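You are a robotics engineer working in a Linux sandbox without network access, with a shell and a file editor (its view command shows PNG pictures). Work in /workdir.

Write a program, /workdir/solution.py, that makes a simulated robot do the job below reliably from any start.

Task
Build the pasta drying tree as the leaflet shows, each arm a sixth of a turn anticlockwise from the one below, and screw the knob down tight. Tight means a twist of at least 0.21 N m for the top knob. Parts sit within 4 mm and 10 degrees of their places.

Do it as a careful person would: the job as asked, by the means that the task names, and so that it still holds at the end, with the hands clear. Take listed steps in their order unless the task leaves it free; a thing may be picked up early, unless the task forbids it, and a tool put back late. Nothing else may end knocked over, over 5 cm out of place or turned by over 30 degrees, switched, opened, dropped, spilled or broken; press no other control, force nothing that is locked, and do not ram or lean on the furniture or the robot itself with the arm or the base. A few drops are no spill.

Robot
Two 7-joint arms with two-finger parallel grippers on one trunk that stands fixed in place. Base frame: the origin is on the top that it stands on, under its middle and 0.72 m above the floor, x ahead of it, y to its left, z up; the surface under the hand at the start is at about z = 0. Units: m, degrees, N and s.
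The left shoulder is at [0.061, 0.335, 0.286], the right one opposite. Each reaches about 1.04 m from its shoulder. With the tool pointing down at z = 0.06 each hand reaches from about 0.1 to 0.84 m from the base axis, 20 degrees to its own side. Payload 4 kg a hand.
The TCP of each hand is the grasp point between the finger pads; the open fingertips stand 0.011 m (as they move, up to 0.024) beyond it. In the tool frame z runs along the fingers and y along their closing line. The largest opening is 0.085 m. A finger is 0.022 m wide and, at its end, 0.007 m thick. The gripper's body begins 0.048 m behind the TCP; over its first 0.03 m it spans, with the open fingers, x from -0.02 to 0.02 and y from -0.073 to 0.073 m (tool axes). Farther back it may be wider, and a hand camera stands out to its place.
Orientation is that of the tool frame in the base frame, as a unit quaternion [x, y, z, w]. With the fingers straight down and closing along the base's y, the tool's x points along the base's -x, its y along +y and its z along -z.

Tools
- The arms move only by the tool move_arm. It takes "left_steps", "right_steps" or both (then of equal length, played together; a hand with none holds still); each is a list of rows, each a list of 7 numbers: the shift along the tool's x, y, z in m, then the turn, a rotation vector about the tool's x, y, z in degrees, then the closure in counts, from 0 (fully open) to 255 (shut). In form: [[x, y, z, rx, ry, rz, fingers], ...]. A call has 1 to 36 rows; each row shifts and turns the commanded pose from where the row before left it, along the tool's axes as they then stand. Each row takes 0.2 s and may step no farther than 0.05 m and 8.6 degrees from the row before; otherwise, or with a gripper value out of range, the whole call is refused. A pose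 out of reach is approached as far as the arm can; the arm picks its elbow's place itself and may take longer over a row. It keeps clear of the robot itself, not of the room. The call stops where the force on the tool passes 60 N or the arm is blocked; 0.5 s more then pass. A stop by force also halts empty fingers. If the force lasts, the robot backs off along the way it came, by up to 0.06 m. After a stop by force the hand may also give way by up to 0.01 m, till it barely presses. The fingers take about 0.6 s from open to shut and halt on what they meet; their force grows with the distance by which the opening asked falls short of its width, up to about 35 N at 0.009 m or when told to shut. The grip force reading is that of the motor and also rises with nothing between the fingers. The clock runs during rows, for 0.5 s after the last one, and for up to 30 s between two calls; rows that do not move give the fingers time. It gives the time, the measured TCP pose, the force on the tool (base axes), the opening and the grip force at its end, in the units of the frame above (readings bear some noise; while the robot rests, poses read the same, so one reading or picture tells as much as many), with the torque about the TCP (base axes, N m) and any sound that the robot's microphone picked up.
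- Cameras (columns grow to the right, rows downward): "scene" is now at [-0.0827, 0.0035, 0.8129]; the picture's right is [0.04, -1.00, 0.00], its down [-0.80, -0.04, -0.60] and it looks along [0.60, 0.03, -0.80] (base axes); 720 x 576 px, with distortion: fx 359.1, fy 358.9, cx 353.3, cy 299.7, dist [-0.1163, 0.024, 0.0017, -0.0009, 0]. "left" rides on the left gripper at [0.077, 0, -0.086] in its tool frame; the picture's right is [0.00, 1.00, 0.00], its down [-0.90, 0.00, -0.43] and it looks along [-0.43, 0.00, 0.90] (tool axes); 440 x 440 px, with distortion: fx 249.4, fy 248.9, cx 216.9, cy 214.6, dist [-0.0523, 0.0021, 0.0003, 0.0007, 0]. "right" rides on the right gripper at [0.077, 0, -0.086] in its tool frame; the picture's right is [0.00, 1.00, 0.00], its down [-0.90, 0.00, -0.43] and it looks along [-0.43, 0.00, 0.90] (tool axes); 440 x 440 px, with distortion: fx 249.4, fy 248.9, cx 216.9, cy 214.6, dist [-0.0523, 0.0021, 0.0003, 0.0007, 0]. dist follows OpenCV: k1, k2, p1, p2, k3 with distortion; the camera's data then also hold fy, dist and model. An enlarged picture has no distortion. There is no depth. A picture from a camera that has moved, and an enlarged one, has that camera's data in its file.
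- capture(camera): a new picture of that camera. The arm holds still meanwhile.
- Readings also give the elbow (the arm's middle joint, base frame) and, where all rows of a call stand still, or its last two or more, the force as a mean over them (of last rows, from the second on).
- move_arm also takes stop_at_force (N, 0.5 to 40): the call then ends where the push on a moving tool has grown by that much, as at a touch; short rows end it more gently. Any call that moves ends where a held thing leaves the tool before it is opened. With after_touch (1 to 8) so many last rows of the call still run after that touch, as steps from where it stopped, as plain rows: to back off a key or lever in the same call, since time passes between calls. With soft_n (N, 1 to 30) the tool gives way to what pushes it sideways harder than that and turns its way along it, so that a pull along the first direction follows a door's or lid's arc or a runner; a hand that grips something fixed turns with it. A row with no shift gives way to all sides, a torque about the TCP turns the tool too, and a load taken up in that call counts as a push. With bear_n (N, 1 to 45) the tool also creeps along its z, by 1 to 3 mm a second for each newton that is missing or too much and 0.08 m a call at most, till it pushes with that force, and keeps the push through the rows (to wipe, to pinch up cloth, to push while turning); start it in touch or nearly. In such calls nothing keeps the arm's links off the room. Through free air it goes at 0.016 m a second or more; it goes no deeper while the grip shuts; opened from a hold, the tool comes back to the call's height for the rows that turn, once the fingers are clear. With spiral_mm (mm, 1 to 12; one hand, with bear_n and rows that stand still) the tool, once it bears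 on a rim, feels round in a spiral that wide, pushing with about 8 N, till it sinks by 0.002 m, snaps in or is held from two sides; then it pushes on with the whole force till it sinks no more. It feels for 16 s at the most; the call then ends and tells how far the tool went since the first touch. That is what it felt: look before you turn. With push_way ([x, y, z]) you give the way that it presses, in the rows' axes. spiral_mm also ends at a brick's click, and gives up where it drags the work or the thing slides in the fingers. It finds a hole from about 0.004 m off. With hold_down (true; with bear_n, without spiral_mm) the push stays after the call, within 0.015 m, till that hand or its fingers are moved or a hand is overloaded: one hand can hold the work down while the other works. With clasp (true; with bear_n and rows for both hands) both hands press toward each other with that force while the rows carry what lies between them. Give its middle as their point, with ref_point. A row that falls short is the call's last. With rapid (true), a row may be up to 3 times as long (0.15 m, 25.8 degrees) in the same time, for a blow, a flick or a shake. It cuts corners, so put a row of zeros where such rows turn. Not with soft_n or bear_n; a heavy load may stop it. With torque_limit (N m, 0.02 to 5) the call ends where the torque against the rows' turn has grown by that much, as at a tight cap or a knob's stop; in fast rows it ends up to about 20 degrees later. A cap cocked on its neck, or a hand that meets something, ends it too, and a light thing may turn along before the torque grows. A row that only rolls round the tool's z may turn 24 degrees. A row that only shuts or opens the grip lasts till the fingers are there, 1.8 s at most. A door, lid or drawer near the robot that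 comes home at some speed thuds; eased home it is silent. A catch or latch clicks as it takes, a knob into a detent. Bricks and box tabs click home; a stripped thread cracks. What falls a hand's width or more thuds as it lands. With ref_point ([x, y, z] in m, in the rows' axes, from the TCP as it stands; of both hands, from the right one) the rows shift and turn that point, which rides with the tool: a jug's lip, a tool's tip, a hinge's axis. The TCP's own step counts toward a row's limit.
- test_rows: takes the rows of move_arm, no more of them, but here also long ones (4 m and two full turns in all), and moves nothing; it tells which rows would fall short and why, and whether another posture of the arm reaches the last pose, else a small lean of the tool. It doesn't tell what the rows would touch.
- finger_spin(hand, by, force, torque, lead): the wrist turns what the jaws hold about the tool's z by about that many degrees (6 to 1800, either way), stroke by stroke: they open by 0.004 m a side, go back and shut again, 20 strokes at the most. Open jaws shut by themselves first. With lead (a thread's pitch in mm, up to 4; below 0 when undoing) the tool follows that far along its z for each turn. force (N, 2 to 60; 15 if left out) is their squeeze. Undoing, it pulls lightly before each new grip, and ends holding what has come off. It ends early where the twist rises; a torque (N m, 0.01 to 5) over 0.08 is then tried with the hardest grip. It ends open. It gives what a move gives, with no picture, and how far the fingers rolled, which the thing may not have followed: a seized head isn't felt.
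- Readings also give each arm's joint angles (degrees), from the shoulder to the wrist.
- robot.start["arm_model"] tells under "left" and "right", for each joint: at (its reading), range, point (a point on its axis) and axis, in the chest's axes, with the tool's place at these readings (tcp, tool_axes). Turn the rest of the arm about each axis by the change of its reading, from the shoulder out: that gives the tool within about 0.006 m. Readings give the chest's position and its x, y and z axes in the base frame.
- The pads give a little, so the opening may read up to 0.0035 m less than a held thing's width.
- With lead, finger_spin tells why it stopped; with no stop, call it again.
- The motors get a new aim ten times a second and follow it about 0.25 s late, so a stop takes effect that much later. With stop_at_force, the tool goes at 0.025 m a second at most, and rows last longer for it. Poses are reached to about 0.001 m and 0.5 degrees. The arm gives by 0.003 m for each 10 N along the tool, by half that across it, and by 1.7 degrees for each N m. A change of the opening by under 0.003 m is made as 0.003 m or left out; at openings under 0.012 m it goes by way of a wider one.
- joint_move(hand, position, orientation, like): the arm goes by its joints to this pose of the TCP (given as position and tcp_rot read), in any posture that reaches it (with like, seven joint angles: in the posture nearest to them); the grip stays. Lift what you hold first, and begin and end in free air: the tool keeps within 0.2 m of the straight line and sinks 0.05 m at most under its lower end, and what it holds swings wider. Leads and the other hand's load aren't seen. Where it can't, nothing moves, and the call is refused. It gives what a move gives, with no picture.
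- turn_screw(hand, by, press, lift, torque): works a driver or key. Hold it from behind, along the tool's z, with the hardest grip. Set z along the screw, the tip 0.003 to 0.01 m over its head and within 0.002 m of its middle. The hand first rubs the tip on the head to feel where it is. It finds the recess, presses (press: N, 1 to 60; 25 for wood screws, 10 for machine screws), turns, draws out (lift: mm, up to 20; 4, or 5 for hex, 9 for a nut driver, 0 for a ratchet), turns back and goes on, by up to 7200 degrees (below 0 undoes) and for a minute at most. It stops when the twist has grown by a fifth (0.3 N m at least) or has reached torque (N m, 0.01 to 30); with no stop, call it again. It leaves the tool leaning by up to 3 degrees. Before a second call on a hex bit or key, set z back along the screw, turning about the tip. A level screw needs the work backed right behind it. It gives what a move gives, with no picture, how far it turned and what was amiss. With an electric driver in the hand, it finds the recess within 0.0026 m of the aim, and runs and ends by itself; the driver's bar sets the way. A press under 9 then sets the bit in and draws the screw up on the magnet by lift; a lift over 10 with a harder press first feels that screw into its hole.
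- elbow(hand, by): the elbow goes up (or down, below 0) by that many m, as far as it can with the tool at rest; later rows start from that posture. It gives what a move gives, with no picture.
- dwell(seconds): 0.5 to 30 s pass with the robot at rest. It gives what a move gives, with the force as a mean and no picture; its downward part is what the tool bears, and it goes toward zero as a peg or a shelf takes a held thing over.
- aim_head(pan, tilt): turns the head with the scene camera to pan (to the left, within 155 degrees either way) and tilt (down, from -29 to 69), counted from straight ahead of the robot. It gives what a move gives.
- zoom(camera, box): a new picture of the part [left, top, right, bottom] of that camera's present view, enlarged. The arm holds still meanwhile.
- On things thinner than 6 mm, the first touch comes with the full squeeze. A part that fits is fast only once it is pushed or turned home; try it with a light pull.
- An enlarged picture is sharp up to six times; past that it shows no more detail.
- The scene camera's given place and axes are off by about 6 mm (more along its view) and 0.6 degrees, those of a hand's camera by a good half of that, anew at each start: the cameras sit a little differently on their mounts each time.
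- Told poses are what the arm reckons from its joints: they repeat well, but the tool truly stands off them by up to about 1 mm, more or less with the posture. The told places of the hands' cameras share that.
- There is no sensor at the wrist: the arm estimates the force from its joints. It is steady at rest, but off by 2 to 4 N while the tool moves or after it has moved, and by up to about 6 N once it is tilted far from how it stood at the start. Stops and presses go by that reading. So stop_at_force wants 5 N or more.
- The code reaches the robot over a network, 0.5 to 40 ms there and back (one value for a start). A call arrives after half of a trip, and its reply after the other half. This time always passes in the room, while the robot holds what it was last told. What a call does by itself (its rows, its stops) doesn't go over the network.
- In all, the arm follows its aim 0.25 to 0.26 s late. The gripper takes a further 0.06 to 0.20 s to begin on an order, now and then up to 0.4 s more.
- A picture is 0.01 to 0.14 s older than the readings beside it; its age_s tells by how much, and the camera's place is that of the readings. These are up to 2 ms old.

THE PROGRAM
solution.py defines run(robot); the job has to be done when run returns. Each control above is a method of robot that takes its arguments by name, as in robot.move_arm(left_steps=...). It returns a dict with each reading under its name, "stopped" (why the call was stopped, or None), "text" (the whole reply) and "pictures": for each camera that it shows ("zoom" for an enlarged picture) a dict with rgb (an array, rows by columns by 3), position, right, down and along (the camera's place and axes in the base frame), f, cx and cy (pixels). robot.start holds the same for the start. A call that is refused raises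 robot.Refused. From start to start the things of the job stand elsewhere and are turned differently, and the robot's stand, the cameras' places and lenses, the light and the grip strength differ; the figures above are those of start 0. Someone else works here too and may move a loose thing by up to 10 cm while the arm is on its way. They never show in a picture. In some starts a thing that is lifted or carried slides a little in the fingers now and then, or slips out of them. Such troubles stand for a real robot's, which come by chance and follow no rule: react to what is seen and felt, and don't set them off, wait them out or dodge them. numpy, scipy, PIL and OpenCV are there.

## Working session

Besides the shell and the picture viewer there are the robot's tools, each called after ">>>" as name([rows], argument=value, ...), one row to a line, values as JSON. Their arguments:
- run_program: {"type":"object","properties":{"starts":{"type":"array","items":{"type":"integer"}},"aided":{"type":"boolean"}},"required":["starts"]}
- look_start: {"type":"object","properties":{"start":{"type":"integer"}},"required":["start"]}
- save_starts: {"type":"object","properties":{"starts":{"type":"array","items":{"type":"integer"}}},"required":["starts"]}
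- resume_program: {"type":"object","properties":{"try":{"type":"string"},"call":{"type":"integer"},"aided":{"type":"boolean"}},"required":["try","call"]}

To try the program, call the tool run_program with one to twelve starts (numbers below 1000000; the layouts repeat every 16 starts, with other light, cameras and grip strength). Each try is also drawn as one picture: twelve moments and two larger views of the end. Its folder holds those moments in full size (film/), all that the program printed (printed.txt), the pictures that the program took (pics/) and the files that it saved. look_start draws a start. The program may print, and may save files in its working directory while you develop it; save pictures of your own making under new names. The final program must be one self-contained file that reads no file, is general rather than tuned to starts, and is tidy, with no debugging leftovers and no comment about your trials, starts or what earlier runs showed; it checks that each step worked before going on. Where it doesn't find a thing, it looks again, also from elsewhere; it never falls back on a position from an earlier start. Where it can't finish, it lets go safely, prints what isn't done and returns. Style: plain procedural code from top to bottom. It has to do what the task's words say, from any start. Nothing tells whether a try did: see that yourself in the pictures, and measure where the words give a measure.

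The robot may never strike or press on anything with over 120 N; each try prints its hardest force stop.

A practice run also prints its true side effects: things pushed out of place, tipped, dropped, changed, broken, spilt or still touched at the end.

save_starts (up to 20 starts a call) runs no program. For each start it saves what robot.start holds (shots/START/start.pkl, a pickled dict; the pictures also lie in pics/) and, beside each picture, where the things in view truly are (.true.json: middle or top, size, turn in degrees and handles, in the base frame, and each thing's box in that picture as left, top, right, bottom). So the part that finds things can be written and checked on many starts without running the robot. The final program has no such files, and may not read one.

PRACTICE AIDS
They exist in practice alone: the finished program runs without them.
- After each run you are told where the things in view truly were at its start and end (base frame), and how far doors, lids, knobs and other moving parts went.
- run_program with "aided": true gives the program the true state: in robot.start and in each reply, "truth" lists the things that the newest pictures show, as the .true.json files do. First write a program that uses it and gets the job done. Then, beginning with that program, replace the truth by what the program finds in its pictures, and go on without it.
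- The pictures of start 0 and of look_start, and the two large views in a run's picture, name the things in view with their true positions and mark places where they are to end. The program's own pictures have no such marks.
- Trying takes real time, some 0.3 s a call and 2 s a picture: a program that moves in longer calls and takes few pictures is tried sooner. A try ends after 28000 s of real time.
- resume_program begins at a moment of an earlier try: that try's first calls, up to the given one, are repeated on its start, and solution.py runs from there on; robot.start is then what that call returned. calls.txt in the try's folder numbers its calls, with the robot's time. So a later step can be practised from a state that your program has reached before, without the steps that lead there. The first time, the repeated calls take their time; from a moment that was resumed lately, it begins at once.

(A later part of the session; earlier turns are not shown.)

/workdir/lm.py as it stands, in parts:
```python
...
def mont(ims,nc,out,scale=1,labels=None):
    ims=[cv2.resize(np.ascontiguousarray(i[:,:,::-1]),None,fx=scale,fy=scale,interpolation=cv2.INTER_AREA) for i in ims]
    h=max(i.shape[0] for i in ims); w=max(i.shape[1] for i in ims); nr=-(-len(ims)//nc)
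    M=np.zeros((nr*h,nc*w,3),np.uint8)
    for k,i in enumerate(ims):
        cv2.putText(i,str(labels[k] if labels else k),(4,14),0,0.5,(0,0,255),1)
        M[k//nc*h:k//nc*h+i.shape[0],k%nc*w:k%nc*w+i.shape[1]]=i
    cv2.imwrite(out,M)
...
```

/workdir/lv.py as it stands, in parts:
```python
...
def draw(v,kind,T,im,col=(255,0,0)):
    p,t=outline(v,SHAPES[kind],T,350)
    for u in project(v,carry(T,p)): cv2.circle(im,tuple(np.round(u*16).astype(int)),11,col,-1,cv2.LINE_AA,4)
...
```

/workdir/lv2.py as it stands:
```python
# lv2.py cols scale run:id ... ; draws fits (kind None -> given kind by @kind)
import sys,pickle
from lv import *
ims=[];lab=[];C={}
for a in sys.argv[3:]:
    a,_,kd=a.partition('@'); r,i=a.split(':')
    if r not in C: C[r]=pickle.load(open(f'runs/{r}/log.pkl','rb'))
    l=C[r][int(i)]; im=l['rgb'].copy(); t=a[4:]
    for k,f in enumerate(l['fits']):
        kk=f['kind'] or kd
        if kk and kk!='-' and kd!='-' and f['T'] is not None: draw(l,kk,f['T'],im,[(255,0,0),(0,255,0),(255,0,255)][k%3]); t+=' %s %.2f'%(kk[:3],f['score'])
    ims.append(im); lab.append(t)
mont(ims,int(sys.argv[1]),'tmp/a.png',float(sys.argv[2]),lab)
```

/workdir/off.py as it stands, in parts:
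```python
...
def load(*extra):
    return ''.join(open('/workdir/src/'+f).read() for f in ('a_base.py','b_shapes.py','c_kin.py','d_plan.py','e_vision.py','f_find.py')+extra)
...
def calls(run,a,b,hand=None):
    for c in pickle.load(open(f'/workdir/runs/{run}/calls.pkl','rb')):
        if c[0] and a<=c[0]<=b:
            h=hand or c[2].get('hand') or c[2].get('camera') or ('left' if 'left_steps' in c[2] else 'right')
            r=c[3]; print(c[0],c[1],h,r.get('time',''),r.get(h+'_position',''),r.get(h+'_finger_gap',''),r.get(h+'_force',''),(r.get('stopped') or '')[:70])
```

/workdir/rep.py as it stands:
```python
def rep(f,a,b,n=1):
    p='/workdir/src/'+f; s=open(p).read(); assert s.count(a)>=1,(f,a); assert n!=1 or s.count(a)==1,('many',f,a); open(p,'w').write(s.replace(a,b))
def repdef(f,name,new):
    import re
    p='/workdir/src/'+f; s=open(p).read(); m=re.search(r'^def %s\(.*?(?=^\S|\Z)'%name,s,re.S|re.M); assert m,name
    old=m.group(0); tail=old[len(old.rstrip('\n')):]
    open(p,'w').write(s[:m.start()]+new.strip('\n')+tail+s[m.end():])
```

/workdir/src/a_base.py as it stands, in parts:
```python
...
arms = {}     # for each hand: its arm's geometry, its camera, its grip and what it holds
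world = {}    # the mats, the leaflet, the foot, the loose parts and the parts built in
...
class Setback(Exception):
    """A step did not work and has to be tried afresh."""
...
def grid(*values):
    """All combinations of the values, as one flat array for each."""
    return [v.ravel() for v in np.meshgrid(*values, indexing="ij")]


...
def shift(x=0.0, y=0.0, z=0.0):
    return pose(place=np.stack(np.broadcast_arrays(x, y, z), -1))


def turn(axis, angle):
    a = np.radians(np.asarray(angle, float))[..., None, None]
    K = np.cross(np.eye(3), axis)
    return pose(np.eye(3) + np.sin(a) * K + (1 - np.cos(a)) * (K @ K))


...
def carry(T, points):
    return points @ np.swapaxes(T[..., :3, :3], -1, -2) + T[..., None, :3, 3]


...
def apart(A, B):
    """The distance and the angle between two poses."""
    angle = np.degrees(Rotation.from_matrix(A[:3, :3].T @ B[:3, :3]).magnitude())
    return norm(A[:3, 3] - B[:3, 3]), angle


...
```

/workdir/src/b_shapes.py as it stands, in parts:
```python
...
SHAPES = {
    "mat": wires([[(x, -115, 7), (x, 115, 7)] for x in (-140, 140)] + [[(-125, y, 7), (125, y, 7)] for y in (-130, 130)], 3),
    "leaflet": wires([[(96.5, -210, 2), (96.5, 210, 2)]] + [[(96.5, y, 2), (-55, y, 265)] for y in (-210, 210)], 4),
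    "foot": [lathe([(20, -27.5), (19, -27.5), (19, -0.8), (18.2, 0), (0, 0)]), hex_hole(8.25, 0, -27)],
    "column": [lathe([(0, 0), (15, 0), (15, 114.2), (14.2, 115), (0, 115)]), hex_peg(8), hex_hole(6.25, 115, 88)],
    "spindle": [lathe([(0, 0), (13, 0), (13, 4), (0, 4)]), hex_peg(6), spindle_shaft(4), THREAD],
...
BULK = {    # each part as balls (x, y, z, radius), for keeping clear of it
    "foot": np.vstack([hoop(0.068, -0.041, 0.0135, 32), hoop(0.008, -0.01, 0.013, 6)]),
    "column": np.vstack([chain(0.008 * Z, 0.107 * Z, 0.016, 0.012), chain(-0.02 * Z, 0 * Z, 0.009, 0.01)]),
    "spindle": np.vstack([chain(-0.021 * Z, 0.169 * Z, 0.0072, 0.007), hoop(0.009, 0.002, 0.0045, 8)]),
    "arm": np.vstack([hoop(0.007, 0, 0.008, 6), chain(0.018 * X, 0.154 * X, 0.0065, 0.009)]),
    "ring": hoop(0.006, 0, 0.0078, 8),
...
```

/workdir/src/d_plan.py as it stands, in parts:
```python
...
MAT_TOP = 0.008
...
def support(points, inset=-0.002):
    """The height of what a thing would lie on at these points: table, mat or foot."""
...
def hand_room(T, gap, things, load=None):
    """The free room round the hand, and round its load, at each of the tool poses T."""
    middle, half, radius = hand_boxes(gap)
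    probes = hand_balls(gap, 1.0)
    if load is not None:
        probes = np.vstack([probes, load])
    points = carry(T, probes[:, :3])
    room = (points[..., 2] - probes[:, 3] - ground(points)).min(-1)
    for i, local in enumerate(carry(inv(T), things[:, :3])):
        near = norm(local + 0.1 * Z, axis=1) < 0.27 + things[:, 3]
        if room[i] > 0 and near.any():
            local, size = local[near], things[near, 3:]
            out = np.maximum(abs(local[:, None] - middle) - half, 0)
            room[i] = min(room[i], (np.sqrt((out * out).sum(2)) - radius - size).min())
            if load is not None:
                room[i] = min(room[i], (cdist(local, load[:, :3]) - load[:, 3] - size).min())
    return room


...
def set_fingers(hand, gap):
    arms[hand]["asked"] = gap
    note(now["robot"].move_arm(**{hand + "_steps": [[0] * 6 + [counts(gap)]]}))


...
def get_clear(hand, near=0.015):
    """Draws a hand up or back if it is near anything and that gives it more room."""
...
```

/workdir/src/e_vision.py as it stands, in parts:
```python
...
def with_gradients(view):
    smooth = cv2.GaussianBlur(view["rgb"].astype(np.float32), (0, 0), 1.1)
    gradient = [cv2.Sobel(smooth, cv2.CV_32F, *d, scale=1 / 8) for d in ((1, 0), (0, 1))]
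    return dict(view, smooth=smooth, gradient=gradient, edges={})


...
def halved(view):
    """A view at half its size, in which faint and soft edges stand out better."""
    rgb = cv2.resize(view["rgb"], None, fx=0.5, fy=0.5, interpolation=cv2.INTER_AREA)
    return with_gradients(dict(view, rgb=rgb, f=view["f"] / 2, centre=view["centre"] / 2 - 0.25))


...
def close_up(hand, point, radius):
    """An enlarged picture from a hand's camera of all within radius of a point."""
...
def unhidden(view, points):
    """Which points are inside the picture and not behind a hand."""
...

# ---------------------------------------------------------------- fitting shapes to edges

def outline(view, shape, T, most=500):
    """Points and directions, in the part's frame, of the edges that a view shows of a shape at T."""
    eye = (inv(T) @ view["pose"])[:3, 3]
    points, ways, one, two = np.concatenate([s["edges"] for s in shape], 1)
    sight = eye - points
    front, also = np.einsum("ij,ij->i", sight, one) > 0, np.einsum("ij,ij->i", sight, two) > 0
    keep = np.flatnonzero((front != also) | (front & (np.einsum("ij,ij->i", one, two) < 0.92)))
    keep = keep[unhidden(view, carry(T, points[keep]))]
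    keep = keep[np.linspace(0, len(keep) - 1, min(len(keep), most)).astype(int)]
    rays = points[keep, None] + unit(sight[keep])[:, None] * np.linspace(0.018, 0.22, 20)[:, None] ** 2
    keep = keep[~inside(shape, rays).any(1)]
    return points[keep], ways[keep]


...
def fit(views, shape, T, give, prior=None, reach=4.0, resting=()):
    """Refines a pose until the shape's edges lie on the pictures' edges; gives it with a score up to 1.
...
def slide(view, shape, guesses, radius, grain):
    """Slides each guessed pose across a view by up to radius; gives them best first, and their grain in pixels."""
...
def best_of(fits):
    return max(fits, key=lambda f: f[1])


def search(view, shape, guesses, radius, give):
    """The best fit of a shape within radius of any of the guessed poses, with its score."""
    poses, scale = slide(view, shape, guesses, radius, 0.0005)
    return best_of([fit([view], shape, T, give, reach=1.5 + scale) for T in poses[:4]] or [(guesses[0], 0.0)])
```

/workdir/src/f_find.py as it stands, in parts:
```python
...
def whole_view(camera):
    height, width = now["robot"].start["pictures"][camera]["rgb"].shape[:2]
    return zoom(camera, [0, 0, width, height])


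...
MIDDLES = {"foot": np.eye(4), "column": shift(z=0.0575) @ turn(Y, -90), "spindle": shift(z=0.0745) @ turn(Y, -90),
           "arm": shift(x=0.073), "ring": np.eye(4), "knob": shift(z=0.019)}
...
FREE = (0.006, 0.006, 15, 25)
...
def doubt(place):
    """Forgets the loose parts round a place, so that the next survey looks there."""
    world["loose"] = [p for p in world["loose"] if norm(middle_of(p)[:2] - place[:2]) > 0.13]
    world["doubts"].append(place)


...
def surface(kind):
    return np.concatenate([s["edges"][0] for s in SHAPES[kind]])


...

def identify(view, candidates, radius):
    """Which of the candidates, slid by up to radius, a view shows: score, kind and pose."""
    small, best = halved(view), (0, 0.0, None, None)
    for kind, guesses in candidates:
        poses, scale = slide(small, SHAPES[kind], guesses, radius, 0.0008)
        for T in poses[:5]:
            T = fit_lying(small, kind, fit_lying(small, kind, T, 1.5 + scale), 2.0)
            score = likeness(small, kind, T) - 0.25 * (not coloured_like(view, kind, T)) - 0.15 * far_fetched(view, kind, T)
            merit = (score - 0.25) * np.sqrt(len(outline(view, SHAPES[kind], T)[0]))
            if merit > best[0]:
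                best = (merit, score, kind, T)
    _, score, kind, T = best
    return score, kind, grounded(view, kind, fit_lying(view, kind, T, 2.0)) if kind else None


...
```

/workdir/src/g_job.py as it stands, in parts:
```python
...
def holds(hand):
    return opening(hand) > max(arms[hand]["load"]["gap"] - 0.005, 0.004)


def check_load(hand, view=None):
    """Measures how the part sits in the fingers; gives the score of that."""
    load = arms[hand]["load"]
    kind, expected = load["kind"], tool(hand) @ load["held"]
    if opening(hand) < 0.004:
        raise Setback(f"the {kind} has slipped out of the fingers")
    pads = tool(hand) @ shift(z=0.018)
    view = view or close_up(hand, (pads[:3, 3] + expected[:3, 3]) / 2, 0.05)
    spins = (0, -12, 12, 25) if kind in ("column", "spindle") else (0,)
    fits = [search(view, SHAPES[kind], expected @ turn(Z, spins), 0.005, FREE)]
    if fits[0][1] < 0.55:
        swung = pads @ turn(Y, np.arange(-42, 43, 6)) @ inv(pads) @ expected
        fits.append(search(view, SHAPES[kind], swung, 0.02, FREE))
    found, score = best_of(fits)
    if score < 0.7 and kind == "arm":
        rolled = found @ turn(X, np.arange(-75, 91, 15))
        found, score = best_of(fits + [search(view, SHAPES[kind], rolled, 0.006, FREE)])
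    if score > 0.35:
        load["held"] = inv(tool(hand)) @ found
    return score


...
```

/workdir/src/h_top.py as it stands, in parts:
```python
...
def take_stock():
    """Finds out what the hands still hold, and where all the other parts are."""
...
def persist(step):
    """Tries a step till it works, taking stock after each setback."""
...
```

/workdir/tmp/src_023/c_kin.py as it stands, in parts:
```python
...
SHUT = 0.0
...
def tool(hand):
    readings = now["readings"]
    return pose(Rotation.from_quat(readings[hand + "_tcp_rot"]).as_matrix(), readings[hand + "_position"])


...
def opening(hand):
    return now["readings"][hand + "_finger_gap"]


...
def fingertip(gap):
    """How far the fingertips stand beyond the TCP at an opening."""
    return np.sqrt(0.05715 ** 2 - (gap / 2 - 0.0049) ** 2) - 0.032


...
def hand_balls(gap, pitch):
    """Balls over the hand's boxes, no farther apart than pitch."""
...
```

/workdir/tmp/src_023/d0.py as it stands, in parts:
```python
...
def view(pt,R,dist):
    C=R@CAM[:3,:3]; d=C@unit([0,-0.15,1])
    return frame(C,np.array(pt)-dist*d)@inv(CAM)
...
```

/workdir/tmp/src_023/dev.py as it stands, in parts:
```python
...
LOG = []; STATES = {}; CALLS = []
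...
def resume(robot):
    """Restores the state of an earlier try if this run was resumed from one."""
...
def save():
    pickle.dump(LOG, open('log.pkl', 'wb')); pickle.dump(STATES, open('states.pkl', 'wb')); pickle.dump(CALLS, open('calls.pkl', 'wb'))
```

```bash
cd /workdir && cat > tmp/q1.py <<'EOF'
import sys; sys.path.insert(0,'/workdir')
from off import *
calls('026_start84',362,390)
print()
calls('026_start80',128,143)
EOF
python3 tmp/q1.py; python3 lv2.py 4 0.7 026_start84:87 026_start84:88 026_start84:89 026_start84:91 026_start80:48 026_start80:49 026_start80:50 026_start80:51; cat slides.py
```

```text
362 move_arm left 557.1 [0.4895, -0.1868, 0.3446] 0.0443 [-1.1, 0.6, 2.7] 
363 move_arm left 558.6 [0.4898, -0.2051, 0.3277] 0.0443 [-0.3, 1.1, 1.6] 
364 move_arm left 559.8 [0.49, -0.205, 0.3277] 0.0275 [0.7, 0.9, 2.1] 
365 move_arm right 560.7 [0.494, -0.2355, 0.4209] 0.0265 [1.6, 0.6, -1.1] 
366 move_arm right 562.0 [0.4743, -0.3021, 0.4293] 0.0265 [2.3, 2.0, -0.6] 
367 zoom left     
368 joint_move left 566.3 [0.4591, -0.2046, 0.3839] 0.0101 [-1.0, 1.4, 1.9] stopped (left hand): the held thing left the tool; the commanded pose 
369 move_arm left 567.0 [0.4596, -0.205, 0.3842] 0.0101 [-0.8, 1.9, 2.2] 
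370 joint_move left 569.2 [0.4562, -0.2048, 0.3812] 0.0101 [0.5, 1.2, 1.9] 
371 joint_move left 571.1 [0.4526, -0.2003, 0.3734] 0.0101 [-0.3, 1.8, 1.8] 
372 joint_move left 573.0 [0.448, -0.1927, 0.3619] 0.0101 [1.3, 1.7, 3.4] 
373 joint_move left 574.8 [0.4414, -0.1814, 0.3463] 0.0101 [1.3, 1.7, 3.2] 
374 joint_move left 577.4 [0.4749, -0.0523, 0.3496] 0.0101 [1.9, 2.0, 2.8] 
375 joint_move left 580.1 [0.4172, 0.1123, 0.3806] 0.0101 [2.7, 1.7, 0.9] 
376 zoom left     
377 move_arm left 581.2 [0.4175, 0.1124, 0.3805] 0.0101 [2.5, 1.7, 0.7] 
378 joint_move left 582.1 [0.4175, 0.1124, 0.3805] 0.0101 [2.6, 2.0, 0.7] 
379 zoom left     
380 move_arm left 583.3 [0.4175, 0.1124, 0.3805] 0.0101 [2.8, 1.8, 0.8] 
381 joint_move left 584.2 [0.4175, 0.1124, 0.3805] 0.0101 [2.6, 1.8, 0.7] 
382 zoom left     
383 move_arm left 585.3 [0.4175, 0.1124, 0.3805] 0.0101 [2.7, 1.8, 0.9] 
384 joint_move left 594.2 [0.4744, -0.1558, 0.1248] 0.0101 [0.8, 1.7, 2.1] 
385 joint_move left 595.9 [0.522, -0.1779, 0.1139] 0.0101 [0.5, 1.3, 2.0] 
386 move_arm left 599.4 [0.5229, -0.1783, 0.0517] 0.0101 [1.5, 0.1, 3.0] stopped in row 8 (left hand): the force on the tool changed by as much
387 move_arm left 600.3 [0.523, -0.1783, 0.0516] 0.0256 [1.4, 0.2, 3.2] 
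388 move_arm left 601.6 [0.483, -0.1393, 0.0948] 0.0256 [0.7, 0.8, 1.8] 
389 move_arm right 602.9 [0.4745, -0.3015, 0.429] 0.0848 [2.4, 1.8, -0.9] 
390 joint_move right 605.0 [0.4548, -0.2434, 0.3227] 0.0848 [1.1, 0.7, -0.2] 

128 move_arm right 181.0 [0.5296, -0.1276, 0.0354] 0.0101 [0.7, 0.4, 0.3] 
129 move_arm right 182.1 [0.5293, -0.1281, 0.1261] 0.0101 [1.6, -0.2, -1.4] 
130 joint_move left 185.8 [0.4894, 0.3505, 0.3081] 0.0324 [-2.2, -0.2, 2.8] 
131 joint_move left 189.0 [0.6691, 0.3836, 0.3648] 0.0324 [-3.7, -0.5, 1.4] 
132 joint_move left 191.3 [0.7162, 0.471, 0.3701] 0.0324 [-3.5, 0.7, 1.0] 
133 joint_move left 193.7 [0.5969, 0.6194, 0.3005] 0.0324 [0.4, -0.7, 3.1] 
134 joint_move left 196.1 [0.3012, 0.7506, 0.2606] 0.0324 [0.7, -0.9, 1.0] 
135 joint_move right 200.4 [0.3636, 0.1063, 0.1499] 0.0101 [2.1, -0.6, -0.7] 
136 joint_move right 202.9 [0.3661, 0.1801, 0.1765] 0.0101 [-1.3, -1.7, -0.7] 
137 joint_move right 205.3 [0.4085, 0.2051, 0.1828] 0.0101 [0.8, -1.1, -1.0] 
138 joint_move right 208.7 [0.5338, 0.27, 0.1566] 0.0101 [2.9, -0.4, 0.3] 
139 joint_move right 212.2 [0.4525, 0.2586, 0.1537] 0.0101 [0.4, 0.8, 0.0] 
140 move_arm left 213.6 [0.3016, 0.7506, 0.2604] 0.0449 [0.5, -0.8, 1.1] 
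141 joint_move left 223.1 [0.4921, 0.42, 0.2218] 0.0444 [-0.2, 1.0, -1.8] 
142 zoom left     
143 move_arm right 224.3 [0.4525, 0.2586, 0.154] 0.0101 [0.4, 0.8, 0.1] 
import sys,re; sys.path.insert(0,'/workdir')
from off import *
exec(load('g_job.py','h_top.py'))
np.set_printoptions(precision=1,suppress=True,linewidth=200)
for run in sorted(sum([glob.glob('runs/'+a+'*') for a in sys.argv[1:]],[])):
    if not glob.glob(run+'/calls.pkl'): continue
    C=[c for c in pickle.load(open(run+'/calls.pkl','rb')) if c[0]]; S=pickle.load(open(run+'/states.pkl','rb'))
    prev={h:None for h in HANDS}; t=0; t0={}; n=0
    for c in C[:-1]:
        t=c[3].get('time',t)
        w,a,_=pickle.loads(S[c[0]])
        if 'left the tool' in (c[3].get('stopped') or ''):
            h='left' if '(left' in c[3]['stopped'] else 'right'
            if prev[h]: print(run[5:],c[0],'OUT',prev[h]['kind'],'gap %.4f'%prev[h]['gap'],'after %.0f s'%(t-t0[h]),c[3][h+'_position'],'off',(np.array(c[3][h+'_position'])-w['middle'])*100)
        for h in HANDS:
            l=a.get(h,{}).get('load')
            if l and not prev[h]: t0[h]=t; n+=1
            if l and prev[h] and l['kind']==prev[h]['kind']:
                A,B=prev[h]['held'],l['held']; k=l['kind']
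                d=(B-A)[:3,3]*1000; ang=np.degrees(np.arccos(min(1,abs(A[:3,2]@B[:3,2]))))
                if norm(d)>2.8 or ang>6: print(run[5:],c[0],'slide',k,'gap %.4f'%l['gap'],d,'%.0f deg'%ang,'after %.0f s'%(t-t0[h]))
            prev[h]=l
    print(run[5:],n,'holds')
```

View /workdir/tmp/a.png

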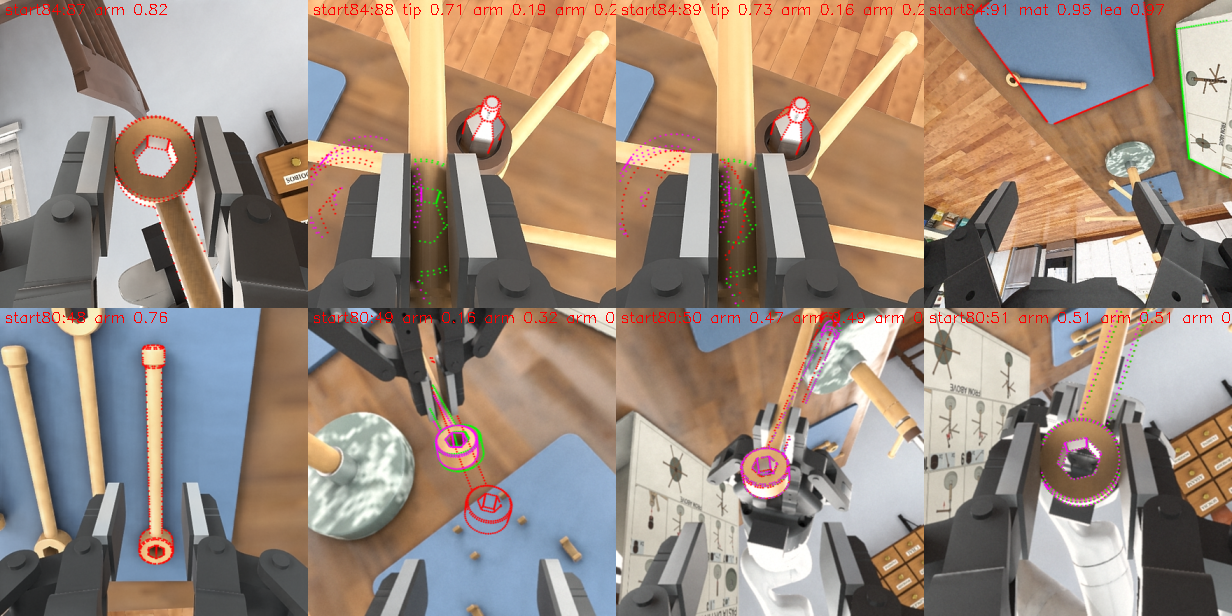

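```bash
cd /workdir && cat src/c_kin.py | sed -n 1,141p; cat lv.py
```

```text
# ---------------------------------------------------------------- the robot's body

CAMERA = pose(np.array([[0, 1, 0], [-0.9026, 0, -0.4305], [-0.4305, 0, 0.9026]]).T, (0.077, 0, -0.086))
SHUT = 0.0
OPEN = 0.085


def note(reply):
    if "left_position" in reply:
        now["readings"] = reply
    return reply


def tool(hand):
    readings = now["readings"]
    return pose(Rotation.from_quat(readings[hand + "_tcp_rot"]).as_matrix(), readings[hand + "_position"])


def joints(hand):
    return np.array(now["readings"][hand + "_joint angles"])


def opening(hand):
    return now["readings"][hand + "_finger_gap"]


def learn_arms(start):
    """Works out each arm's axes and tool with all of its joints at zero."""
    for hand in HANDS:
        model = start["arm_model"][hand]
        T = pose(np.array(start["chest axes"]).T, start["chest position"])
        points, axes = [], []
        for angle, point, axis in zip(model["at"], np.array(model["point"]), unit(np.array(model["axis"]))):
            points.append(T[:3, :3] @ point + T[:3, 3])
            axes.append(T[:3, :3] @ axis)
            T = T @ pose(place=point) @ turn(axis, -angle) @ pose(place=-point)
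        arms[hand] = dict(points=np.array(points), axes=np.array(axes), limits=np.array(model["range"]),
                          tool=T @ pose(np.array(model["tool_axes"]).T, model["tcp"]),
                          mount=np.eye(4), aim=None, asked=OPEN, load=None)


def forward(hand, q):
    """The tool's pose and the places of shoulder, elbow and wrist for joint angles q."""
    arm, T, places = arms[hand], np.eye(4), []
    for i, (point, axis) in enumerate(zip(arm["points"], arm["axes"])):
        if i % 2:
            places.append(T[..., :3, :3] @ point + T[..., :3, 3])
        T = T @ (pose(place=point) @ turn(axis, q[..., i]) @ pose(place=-point))
    return T @ arm["tool"], np.stack(places, -2)


def euler_zyz(R, sign):
    return np.degrees([np.arctan2(sign * R[..., 1, 2], sign * R[..., 0, 2]),
                       sign * np.arccos(np.clip(R[..., 2, 2], -1, 1)),
                       np.arctan2(sign * R[..., 2, 1], -sign * R[..., 2, 0])])


def inverse(hand, T, swivel, flip):
    """Joint angles for a tool pose, with the elbow swivelled from straight up and the wrist bent one way."""
    arm = arms[hand]
    heights = arm["points"][:, 2]
    upper, fore = heights[3] - heights[1], heights[5] - heights[3]
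    shoulder = np.array([*arm["points"][0, :2], heights[1]])
    reach = T[..., :3, 3] - (arm["tool"][2, 3] - heights[5]) * T[..., :3, 2] - shoulder
    length, way = norm(reach, axis=-1, keepdims=True), unit(reach)
    side = unit(np.cross(Z, way))
    angle = np.radians(swivel)[..., None]
    out = np.cross(way, side) * np.cos(angle) + side * np.sin(angle)
    cosine = np.clip((upper ** 2 + length ** 2 - fore ** 2) / (2 * upper * length), -1, 1)
    along, hinge = cosine * way + np.sqrt(1 - cosine ** 2) * out, np.cross(out, way)
    R = np.stack([np.cross(hinge, along), hinge, along], -1)
    bend = np.degrees(np.arccos(np.clip((length[..., 0] ** 2 - upper ** 2 - fore ** 2) / (2 * upper * fore), -1, 1)))
    first = euler_zyz(R, np.where((along * way)[..., :2].sum(-1) < 0, -1, 1))
    wrist = np.swapaxes(R @ turn(Y, bend)[..., :3, :3], -1, -2) @ T[..., :3, :3] @ arm["tool"][:3, :3].T
    q = np.stack(np.broadcast_arrays(*first, bend, *euler_zyz(wrist, flip)), -1)
    return q * np.round(arm["axes"][:, 1] + arm["axes"][:, 2])


def spare(hand, q):
    """How far the joint nearest to an end of its range is from it."""
    low, high = arms[hand]["limits"].T
    return np.minimum(q - low, high - q).min(-1)


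def fingertip(gap):
    """How far the fingertips stand beyond the TCP at an opening."""
    return np.sqrt(0.05715 ** 2 - (gap / 2 - 0.0049) ** 2) - 0.032


def hand_boxes(gap):
    """The hand in its tool frame as rounded boxes: middles, half sizes and radii."""
    w, tip = 500 * gap, 1000 * fingertip(gap)
    finger = [(-11, 11, w, w + 7, tip - 38, tip, 0),
              (-8, 8, w + 7, w + 14, tip - 38, tip - 7, 0),
              (-14, 14, w, w + 30, tip - 60, tip - 40, 1),
              (-19, 19, w, 66, -60, tip - 58, 1)]
    body = [(-19, 19, -74, 74, -100, -50, 2),
            (0, 0, 0, 0, -260, -132, 42),
            (-55, -30, -18, 18, -124, -84, 3),
            (81, 81, -6, 6, -100, -100, 21),
            (30, 70, -10, 10, -125, -105, 3),
            (30, 80, -46, 46, -184, -152, 5)]
    boxes = np.array(finger + [(a, b, -d, -c, e, f, r) for a, b, c, d, e, f, r in finger] + body) / 1000
    low, high = boxes[:, 0:6:2], boxes[:, 1:6:2]
    return (low + high) / 2, (high - low) / 2, boxes[:, 6]


def pad_edges(gap):
    """The edges of both finger pads that the hand's camera sees."""
    w, tip = 500 * gap + 0.1, 1000 * fingertip(gap)
    root = tip - 37.4
    lines = np.array([[(x, w + y, root + 1), (x, w + y, tip - 6)] for x, y in ((11, 1.57), (11, 6.64), (-11, 0))]
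                     + [[(x, w + 2, z), (x, w + 6, z)] for x, z in ((11, root), (9.9, tip - 1.66))]
                     + [[(-x, w, z), (x, w, z)] for x, z in ((10, root), (5, tip + 0.1))])
    return wires(np.vstack([lines, lines * [1, -1, 1]]), 0.6)


def hand_balls(gap, pitch):
    """Balls over the hand's boxes, no farther apart than pitch."""
    found = []
    for middle, half, radius in zip(*hand_boxes(gap)):
        steps = [np.linspace(-h, h, int(np.ceil(2 * h / pitch)) + 1) for h in half]
        found.append(balls(middle + np.stack(grid(*steps), 1), radius))
    return np.vstack(found)


LINK_RADII = np.array([0.065] * 8 + [0.055] * 5 + [0.06])


def link_points(places):
    shoulder, elbow, wrist = np.moveaxis(places[..., None, :, :], -2, 0)
    upper, fore = np.linspace(0, 1, 8)[:, None], np.linspace(0, 1, 7)[1:, None]
    return np.concatenate([shoulder + upper * (elbow - shoulder), elbow + fore * (wrist - elbow)], -2)


def arm_balls(hand, q, gap):
    T, places = forward(hand, q)
    body = hand_balls(gap, 0.025)
    return np.vstack([balls(link_points(places), LINK_RADII), balls(carry(T, body[:, :3]), body[:, 3] + 0.004)])


# view logged pictures with fits: lv.py run cols scale ids...
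import sys,pickle
src=''.join(open('src/'+f).read() for f in ('a_base.py','b_shapes.py','c_kin.py','d_plan.py','e_vision.py','f_find.py')); exec(src)
from lm import mont
def restore(l):
    return with_gradients(l)
def draw(v,kind,T,im,col=(255,0,0)):
    p,t=outline(v,SHAPES[kind],T,350)
    for u in project(v,carry(T,p)): cv2.circle(im,tuple(np.round(u*16).astype(int)),11,col,-1,cv2.LINE_AA,4)
if __name__=='__main__':
    L=pickle.load(open(sys.argv[1]+'/log.pkl','rb'))
    ids=[]
    for a in sys.argv[4:]:
        ids+=list(range(int(a.split(':')[0]),min(len(L),int(a.split(':')[1])))) if ':' in a else [int(a)%len(L)]
    ids=ids or range(len(L)); ims=[];lab=[]
    for i in ids:
        im=L[i]['rgb'].copy(); t=str(i)
        for k,f in enumerate(L[i]['fits']):
            if f['kind'] and (len(L[i]['fits'])<4 or f['score']>0.4): draw(L[i],f['kind'],f['T'],im,[(255,0,0),(0,255,0),(255,0,255)][k%3]); t+=' %s %.2f'%(f['kind'][:3],f['score'])
        ims.append(im); lab.append(t)
    mont(ims,int(sys.argv[2]),'tmp/a.png',float(sys.argv[3]),lab)
```

```bash
cd /workdir && cat > tmp/wide.py <<'EOF'
import sys,time; sys.path.insert(0,'/workdir')
from off import *
exec(load('g_job.py','h_top.py'))
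import lv
np.set_printoptions(precision=1,suppress=True,linewidth=200)
ims=[];lab=[]
for run,i,hand in [('026_start90',64,1),('026_start90',65,1),('026_start90',66,1),('026_start80',49,1),('026_start80',50,1),('026_start84',88,0),('026_start80',51,0),('026_start84',87,0)]:
    l=pickle.load(open(f'runs/{run}/log.pkl','rb'))[i]; v=with_gradients(l); t=time.time()
    T0,gap=l['hands'][hand]; kind='arm'
    swing,along,roll=grid(np.arange(0,360,5),np.arange(-0.075,0.076,0.015),[0,90])
    G=T0@shift(z=0.018)@turn(Y,swing)@shift(x=along)@turn(X,roll)@inv(MIDDLES[kind])
    small=halved(v)
    poses,scale=slide(small,SHAPES[kind],G,0.008,0.0008); t1=time.time()-t
    out=[]
    for T in poses[:12]:
        T,s=fit([small],SHAPES[kind],T,FREE,reach=1.5+scale)
        T,s=search(small,SHAPES[kind],T@turn(X,np.arange(-75,91,15)),0.006,FREE)
        n=len(outline(small,SHAPES[kind],T)[0]); out.append(((s-.25)*n**.5,s,n,T))
    print(run,i,'%.1f %.1f'%(t1,time.time()-t),gap,[(round(m,1),round(s,2),n) for m,s,n,T in out])
    m,s,n,T=max(out,key=lambda o:o[0]); im=l['rgb'].copy(); lv.draw(l,kind,T,im,(255,0,0)); ims.append(im); lab.append('%d %.2f'%(i,s))
    print('   ',(inv(T)@T0)[:3,3]*1e3, (inv(T0)@T)[:3,0].round(2))
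lv.mont(ims,4,'tmp/a.png',.7,lab)
EOF
python3 tmp/wide.py | sed 's/np.float[0-9]*//g'
```

```text
026_start90 64 4.4 5.5 0.0099 [((2.5), (0.85), 17), ((2.3), (0.9), 13), ((2.6), (0.86), 18), (-0.0, 0.0, 0), ((2.4), (0.88), 15), ((2.7), (0.9), 17), ((6.1), (0.7), 180), ((2.4), (0.87), 15), (-0.6, 0.0, 5), ((2.4), (0.86), 16), ((0.4), (0.3), 51), ((6.2), (0.71), 181)]
    [34.3  0.3 22.5] [-1.  0. -0.]
026_start90 65 4.7 6.5 0.0097 [((6.6), (0.72), 200), ((4.7), (0.88), 56), ((3.8), (0.86), 40), ((4.0), (0.83), 46), ((4.3), (0.77), 67), ((5.5), (0.86), 81), ((3.6), (0.6), 107), ((5.7), (0.9), 76), ((4.0), (0.83), 47), ((5.7), (0.64), 211), ((3.2), (0.83), 30), ((3.9), (0.77), 58)]
    [34.7  7.  16.7] [-1. -0.  0.]
026_start90 66 4.4 5.9 0.0097 [((3.4), (0.88), 29), ((5.6), (0.7), 153), (-0.8, 0.0, 11), ((3.2), (0.88), 26), (-0.0, 0.0, 0), ((3.3), (0.63), 74), ((2.8), (0.64), 53), ((3.3), (0.92), 25), ((5.2), (0.82), 81), ((3.6), (0.92), 29), ((3.5), (0.62), 90), (-0.7, 0.0, 8)]
    [ 5.4 13.3 17.5] [-1.   0.1  0. ]
026_start80 49 4.9 6.9 0.0101 [((8.5), (0.78), 253), ((8.5), (0.78), 253), ((8.4), (0.78), 253), ((8.5), (0.78), 253), ((8.5), (0.78), 253), ((8.5), (0.78), 253), ((4.5), (0.66), 118), ((4.2), (0.64), 116), ((4.5), (0.66), 121), ((4.3), (0.65), 116), ((4.5), (0.67), 116), ((4.2), (0.64), 115)]
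    [ 43.2  -1.5 -18.4] [ 1.  0. -0.]
026_start80 50 4.6 6.9 0.0101 [((5.2), (0.62), 201), ((4.5), (0.59), 183), ((5.5), (0.64), 196), ((4.3), (0.52), 260), ((5.2), (0.62), 199), ((5.5), (0.64), 196), ((7.8), (0.67), 341), ((7.8), (0.67), 347), ((2.4), (0.38), 366), ((5.1), (0.62), 190), ((10.0), (0.78), 362), ((5.1), (0.61), 199)]
    [ 43.8   1.  -21.9] [ 1.  0. -0.]
026_start84 88 3.7 5.8 0.0101 [((3.4), (0.49), 202), ((3.2), (0.47), 204), ((3.4), (0.49), 204), ((3.4), (0.53), 142), ((3.7), (0.5), 209), ((3.5), (0.49), 205), ((3.6), (0.5), 206), ((3.0), (0.45), 233), ((3.3), (0.52), 151), ((4.0), (0.52), 218), ((4.3), (0.54), 220), ((4.6), (0.86), 58)]
    [30.1 -7.1 -5.3] [0.5 0.  0.9]
026_start80 51 4.3 6.5 0.0271 [((3.6), (0.47), 265), ((2.6), (0.42), 246), ((3.2), (0.46), 228), ((3.1), (0.46), 230), ((3.1), (0.45), 242), ((3.1), (0.45), 230), ((2.5), (0.46), 132), ((3.6), (0.48), 243), ((3.6), (0.49), 220), ((2.1), (0.43), 133), ((1.7), (0.36), 253), ((3.3), (0.47), 231)]
    [12.5  1.6 19.5] [-0.7 -0.1 -0.7]
026_start84 87 4.8 6.6 0.0275 [((0.0), (0.25), 88), ((-1.5), (0.1), 96), ((4.1), (0.62), 121), ((-0.7), (0.17), 72), ((-1.3), (0.11), 96), ((-0.9), (0.18), 176), ((0.8), (0.35), 58), ((1.2), (0.36), 113), ((-0.4), (0.22), 130), ((-0.1), (0.24), 100), ((3.8), (0.54), 176), ((0.4), (0.36), 15)]
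    [99.2  8.2  0.8] [-0.6  0.1  0.8]
```

View /workdir/tmp/a.png

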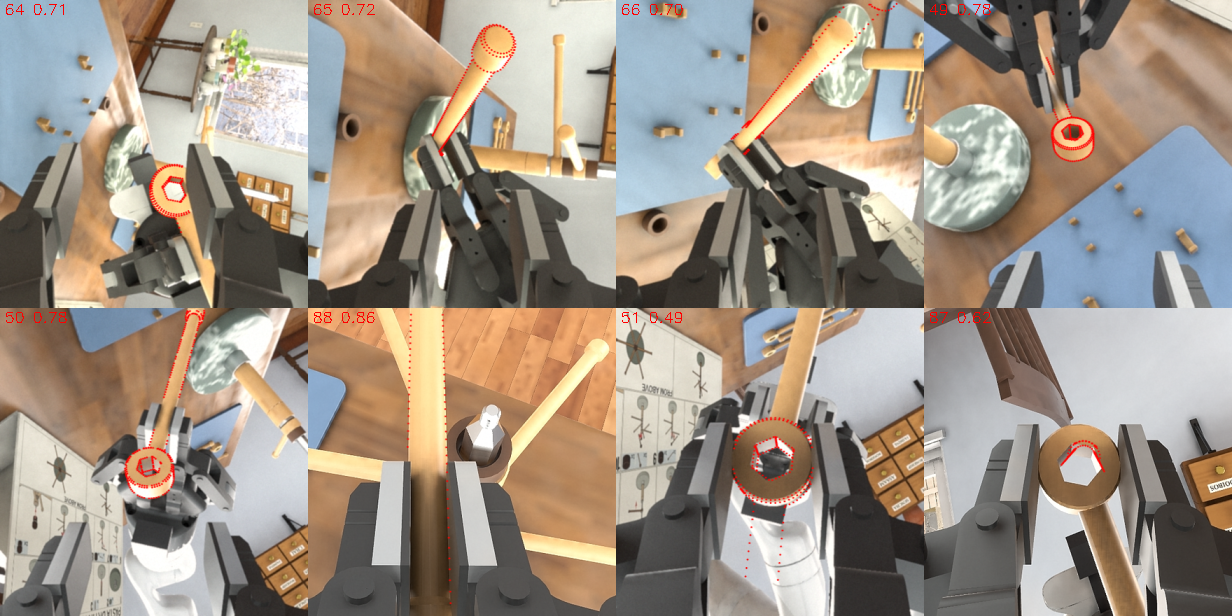

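```bash
cd /workdir && cp -r src tmp/src_026 && python3 - <<'EOF'
from rep import *
rep('d_plan.py','''    probes = hand_balls(gap, 1.0)
    if load is not None:
        probes = np.vstack([probes, load])
''','''    corners = hand_balls(gap, 1.0)
    tips = corners[corners[:, 2] > fingertip(gap) - 0.001]
    probes = np.vstack([corners] + [tips - [0, 0, back, 0] for back in (0.003, 0.006, 0.009)])
    if load is not None:
        probes = np.vstack([probes, load])
''')
rep('e_vision.py','''# ---------------------------------------------------------------- fitting shapes to edges
''','''def behind_mat(view, points):
    """Which points lie so low beside a mat that it hides them."""
    low, sight = points[:, 2] < 0.006, view["pose"][:3, 3] - points
    if not low.any():
        return low
    return low & (support(points + sight * (0.007 - points[:, 2:]) / sight[:, 2:], 0) == MAT_TOP)


# ---------------------------------------------------------------- fitting shapes to edges
''')
rep('e_vision.py','''    keep = keep[unhidden(view, carry(T, points[keep]))]
''','''    places = carry(T, points[keep])
    keep = keep[unhidden(view, places) & ~behind_mat(view, places)]
''')
EOF
cat > tmp/occ.py <<'EOF'
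import sys,time; sys.path.insert(0,'/workdir')
from off import *
exec(load('g_job.py','h_top.py'))
np.set_printoptions(precision=1,suppress=True,linewidth=200)
def lean(T): return np.degrees(np.arccos(min(1,abs(T[2,2]))))
n=0
for run in sorted(glob.glob('runs/026*'))+sorted(glob.glob('runs/025*')):
    if not glob.glob(run+'/log.pkl'): continue
    L=pickle.load(open(run+'/log.pkl','rb'))
    for i,l in enumerate(L):
        if 'cands' not in l: continue
        f=l['fits'][-1]
        world.update(mats=l['mats'],built=l['built'],wood=l['wood'])
        if f['T'] is None or f['kind'] not in ('ring','arm','knob') or f['score']<.4: continue
        P=carry(f['T'],surface(f['kind']))
        if not (support(P,-0.012).max()>0 and support(P,0.003).min()==0): continue
        s,k,T=identify(with_gradients(l),l['cands'],l['radius']); n+=1
        if k!=f['kind'] or abs(s-f['score'])>.04 or abs(lean(T)-lean(f['T']))>8 or apart(T,f['T'])[0]>.002:
            print(run[5:],i,'old %s %.2f %s %.0f'%(f['kind'],f['score'],f['T'][:3,3]*1e3,lean(f['T'])),' new %s %.2f %s %.0f'%(k,s,T[:3,3]*1e3,lean(T)) if k else None)
print(n)
EOF
time python3 tmp/occ.py
```

```text
026_start90 109 old ring 0.52 [500.7 578.8  11.5] 24  new ring 0.57 [501.2 576.6   7. ] 0
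026_start90 111 old ring 0.57 [501.1 579.3  11.7] 26  new ring 0.57 [501.3 576.9   7. ] 0
026_start90 113 old ring 0.55 [500.7 579.7   7. ] 0  new ring 0.55 [501.1 576.8   7. ] 0
025_start79 100 old arm 0.62 [ 470.1 -388.5   12.6] 30  new arm 0.51 [ 470.3 -388.1   12.5] 29
214
real	4m9.136s
user	3m58.797s
sys	0m1.238s
```

```bash
cd /workdir && python3 - <<'EOF'
from rep import *
repdef('g_job.py','check_load','''
def find_rod(hand, view):
    """Looks for a thin part that has slid far or swung round between the pads; gives its pose and score."""
    kind, view = arms[hand]["load"]["kind"], halved(view)
    swing, along, roll = grid(np.arange(0, 360, 4), np.arange(-0.06, 0.061, 0.015), [0, 90][:1 + (kind == "arm")])
    guesses = tool(hand) @ shift(z=0.018) @ turn(Y, swing) @ shift(x=along) @ turn(X, roll) @ inv(MIDDLES[kind])
    shown = np.array([unhidden(view, points).mean() for points in carry(guesses, BULK[kind][:, :3])])
    poses = [T for least in (0.15, 0.3, 0.5) if (shown > least).any()
             for T in slide(view, SHAPES[kind], guesses[shown > least], 0.008, 0.0005)[0][:4]]
    fits = [search(view, SHAPES[kind], rolled(kind, fit([view], SHAPES[kind], T, FREE)[0]), 0.006, FREE) for T in poses]
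    return max(fits, key=lambda f: merit(view, kind, *f), default=(None, 0.0))


def check_load(hand, view=None):
    """Measures how the part sits in the fingers; gives the score of that."""
    load = arms[hand]["load"]
    kind, expected = load["kind"], tool(hand) @ load["held"]
    if opening(hand) < 0.004:
        raise Setback(f"the {kind} has slipped out of the fingers")
    pads = tool(hand) @ shift(z=0.018)
    view = view or close_up(hand, (pads[:3, 3] + expected[:3, 3]) / 2, 0.05)
    spins = {"column": (0, -12, 12, 25), "spindle": (0, -12, 12, 25), "arm": (0, -5, 5)}.get(kind, (0,))
    fits = [search(view, SHAPES[kind], expected @ turn(Z, spins), 0.005, FREE)]
    if best_of(fits)[1] < 0.55:
        swung = pads @ turn(Y, np.arange(-42, 43, 6)) @ inv(pads) @ expected
        fits.append(search(view, SHAPES[kind], swung, 0.02, FREE))
    if best_of(fits)[1] < 0.7 and kind == "arm":
        fits.append(search(view, SHAPES[kind], rolled(kind, best_of(fits)[0]), 0.006, FREE))
    if best_of(fits)[1] < 0.45 and kind in ("arm", "spindle") and opening(hand) < 0.016:
        fits.append(find_rod(hand, whole_view(view["hand"])))
    found, score = best_of(fits)
    if score > 0.35:
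        load["held"] = inv(tool(hand)) @ found
    return score
''')
rep('g_job.py','''def find_rod(''','''def rolled(kind, T):
    """A long part's pose, rolled about its length by all angles that look different."""
    return T @ MIDDLES[kind] @ turn(X, np.arange(-75, 91, 15)) @ inv(MIDDLES[kind])


def find_rod(''')
rep('f_find.py','''def identify(view''','''def merit(view, kind, T, score):
    """Ranks fits of different outlines: a good score counts for more, the more edges it rests on."""
    return (score - 0.25) * np.sqrt(len(outline(view, SHAPES[kind], T)[0]))


def identify(view''')
rep('f_find.py','''            merit = (score - 0.25) * np.sqrt(len(outline(view, SHAPES[kind], T)[0]))
            if merit > best[0]:
                best = (merit, score, kind, T)
''','''            best = max(best, (merit(view, kind, T, score), score, kind, T), key=lambda b: b[0])
''')
EOF
cat > src/dev5.py <<'EOF'

# ======== whole views at hand-overs
_cl=check_load
def check_load(hand,view=None):
    s=_cl(hand,view)
    if opening(hand)<0.016:
        for cam in {hand, view['hand'] if view else hand}:
            v=whole_view(cam); LOG[-1].update(rod=dict(hand=hand,kind=arms[hand]['load']['kind'],T=tool(hand)@arms[hand]['load']['held'],score=s))
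    return s
EOF
sed -n '/^def take_stock/,/^def empty/p' src/h_top.py
```

```text
def take_stock():
    """Finds out what the hands still hold, and where all the other parts are."""
    for hand in HANDS:
        if arms[hand]["load"]:
            set_fingers(hand, SHUT)
            arms[hand]["load"]["gap"] = opening(hand)
            if not holds(hand):
                arms[hand]["load"] = None
                doubt(tool(hand)[:3, 3])
        get_clear(hand)
    if world.pop("tree in doubt", False):
        find_tree()
    survey()
    if not world["built"]:
        raise Setback("the foot is not to be found")


def empty_hands():
```

```bash
cd /workdir && python3 - <<'EOF'
from rep import *
rep('h_top.py','''        if arms[hand]["load"]:
            set_fingers(hand, SHUT)
            arms[hand]["load"]["gap"] = opening(hand)
            if not holds(hand):
                arms[hand]["load"] = None
                doubt(tool(hand)[:3, 3])
        get_clear(hand)
''','''        load = arms[hand]["load"]
        if load:
            set_fingers(hand, SHUT)
            if opening(hand) < 0.004:
                arms[hand]["load"] = None
                doubt(tool(hand)[:3, 3])
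            elif not holds(hand):
                load["gap"] = opening(hand)
                check_load(hand)
        get_clear(hand)
''')
EOF
cat > src/dev6.py <<'EOF'

# ======== short resumed test: only the next part
def run(robot):
    try:
        resume(robot); n=len(world['built'])
        take_stock(); persist(add_next_part)
    except Exception: print(traceback.format_exc()[-900:])
    finally: save()
EOF
./build.sh src/dev.py src/dev2.py src/dev5.py src/dev6.py; echo "026_start84 368" > resume.txt; grep -n '^36[6-9]' runs/026_start84/calls.txt | cut -c1-150; head -3 runs/026_start84/calls.txt | cut -c1-150
```

```text
366:366 562.0 s move_arm
367:367 562.0 s zoom
368:368 566.3 s joint_move
369:369 567.0 s move_arm
1 1.3 s move_arm
2 1.3 s zoom
3 1.3 s zoom
```

>>> resume_program(try="026_start84", call=368)

```text
start 84: the program ran to its end; ended at 637 s after 43 calls; force stops 0; side effects: none; picture: runs/027_start84/film.png
truly, at the start (base frame, m): pasta tree foot middle [0.475, 0.113, 0.027], turned 103.0 degrees; wooden column middle [0.484, 0.307, 0.023], turned 92.0 degrees; hex spindle middle [0.477, 0.376, 0.022], turned 92.0 degrees; drying arm middle [0.487, -0.369, 0.015], turned 176.0 degrees; spacer ring middle [0.366, 0.243, 0.007], turned 109.0 degrees; drying arm middle [0.456, -0.323, 0.015], turned -4.0 degrees; spacer ring middle [0.598, 0.44, 0.015], turned 35.0 degrees; drying arm middle [0.493, -0.283, 0.015], turned 176.0 degrees; spacer ring middle [0.614, 0.531, 0.012], turned 32.0 degrees; drying arm middle [0.462, -0.238, 0.015], turned -4.0 degrees; spacer ring middle [0.62, 0.273, 0.011], turned 60.0 degrees; drying arm middle [0.499, -0.197, 0.015], turned 176.0 degrees; spacer ring middle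 [0.598, 0.321, 0.015], turned 118.0 degrees; drying arm middle [0.468, -0.152, 0.015], turned -4.0 degrees; top knob middle [0.419, 0.491, 0.027], turned -64.0 degrees; arm board middle [0.478, -0.26, 0.004], turned 86.0 degrees
truly, at the end (base frame, m): pasta tree foot middle [0.475, 0.113, 0.027], turned 103.0 degrees; wooden column middle [0.475, 0.113, 0.098], turned 162.0 degrees; hex spindle middle [0.475, 0.113, 0.243], turned 162.0 degrees; drying arm middle [0.421, 0.064, 0.315], turned -138.0 degrees; spacer ring middle [0.474, 0.113, 0.193], turned 119.0 degrees; drying arm middle [0.406, 0.136, 0.287], turned 162.0 degrees; spacer ring middle [0.476, 0.113, 0.278], turned -15.0 degrees; drying arm middle [0.459, 0.184, 0.26], turned 102.0 degrees; spacer ring middle [0.475, 0.113, 0.306], turned -49.0 degrees; drying arm middle [0.529, 0.162, 0.232], turned 42.0 degrees; spacer ring middle [0.475, 0.113, 0.221], turned 36.0 degrees; drying arm middle [0.544, 0.091, 0.204], turned -18.0 degrees; spacer ring middle [0.475, 0.113, 0.249], turned 76.0 degrees; drying arm middle [0.491, 0.042, 0.179], turned -77.0 degrees; top knob middle [0.419, 0.491, 0.027], turned -64.0 degrees; spindle board middle [0.476, 0.401, 0.012], turned 92.0 degrees
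Setback: the arm has shifted in the fingers.
```

```bash
cd /workdir && cut -c1-170 runs/027_start84/trace.txt; python3 - <<'EOF'
import pickle
L=pickle.load(open('/workdir/runs/027_start84/log.pkl','rb'))
for i,l in enumerate(L): print(i,l['hand'],round(l['f']),[(f['kind'],round(f['score'],2)) for f in l['fits']], 'rod' in l)
EOF
```

```text
[371 567] check_load #1 left 0.83 [135.4  -9.2  -0.5] lean 88.8 head 93.9
[372 567] survey done
[375 588] refused joint_move it found no way there; nothing moved
[380 597] check_load #3 left 0.82 [141.1  13.2   0.6] lean 102.0 head 126.7
[382 597] !! hand_over the arm has shifted in the fingers
[383 598] survey done
[388 610] check_load #6 left 0.80 [142.2  12.3   6. ] lean 103.8 head 127.1
[394 615] close_on right arm grip 0 gap 0.0275 toolz [-0.12 -0.07 -0.99] F [0.2, -0.2, 1.1]
[397 617] check_load #9 right 0.81 [12.1 -1.9 17.6] lean 127.3 head 169.3
[397 617] hand_over done
[402 628] check_load #10 right 0.73 [12.6 -1.9 18.2] lean 127.9 head 169.3
[402 628] sight_seat #10 arm tip 0.70 moved [ 0.6 -1.1  0. ] lean 0.0 head -0.0 aim -0.4
[407 634] lower right rest 0.7 gap 0.0275 F [1.0, 0.2, 4.7] 
[410 637] look_on_tree #11 arm 0.73 [ 0.5 -0.4  3.4] lean 4.5 head -0.2
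[410 637] add_next_part === 13 arm cpu 19
0 left 525 [('arm', np.float64(0.26)), ('arm', np.float64(0.27)), ('arm', np.float64(0.29))] False
1 left 226 [('arm', np.float64(0.83)), ('arm', np.float64(0.86)), ('arm', np.float64(0.84)), ('arm', np.float64(0.73)), ('arm', np.float64(0.83)), ('arm', np.float64(0.86)), ('arm', np.float64(0.84)), ('arm', np.float64(0.73)), ('arm', np.float64(0.83)), ('arm', np.float64(0.86)), ('arm', np.float64(0.84)), ('arm', np.float64(0.73))] False
2 left 226 [] True
3 right 386 [('arm', np.float64(0.08)), ('arm', np.float64(0.56)), ('arm', np.float64(0.82))] False
4 left 226 [] True
5 right 226 [] True
6 right 380 [('arm', np.float64(0.8))] False
7 left 226 [] True
8 right 226 [] True
9 right 528 [('arm', np.float64(0.81))] False
10 right 714 [('tip', np.float64(0.7)), ('arm', np.float64(0.73))] False
11 right 1028 [(None, np.float64(0.73)), (None, np.float64(0.73)), (None, np.float64(0.64)), (None, np.float64(0.64))] False
```

```bash
cd /workdir && python3 lv2.py 3 0.8 027_start84:1 027_start84:3 027_start84:5
```

```text
(no output)
```

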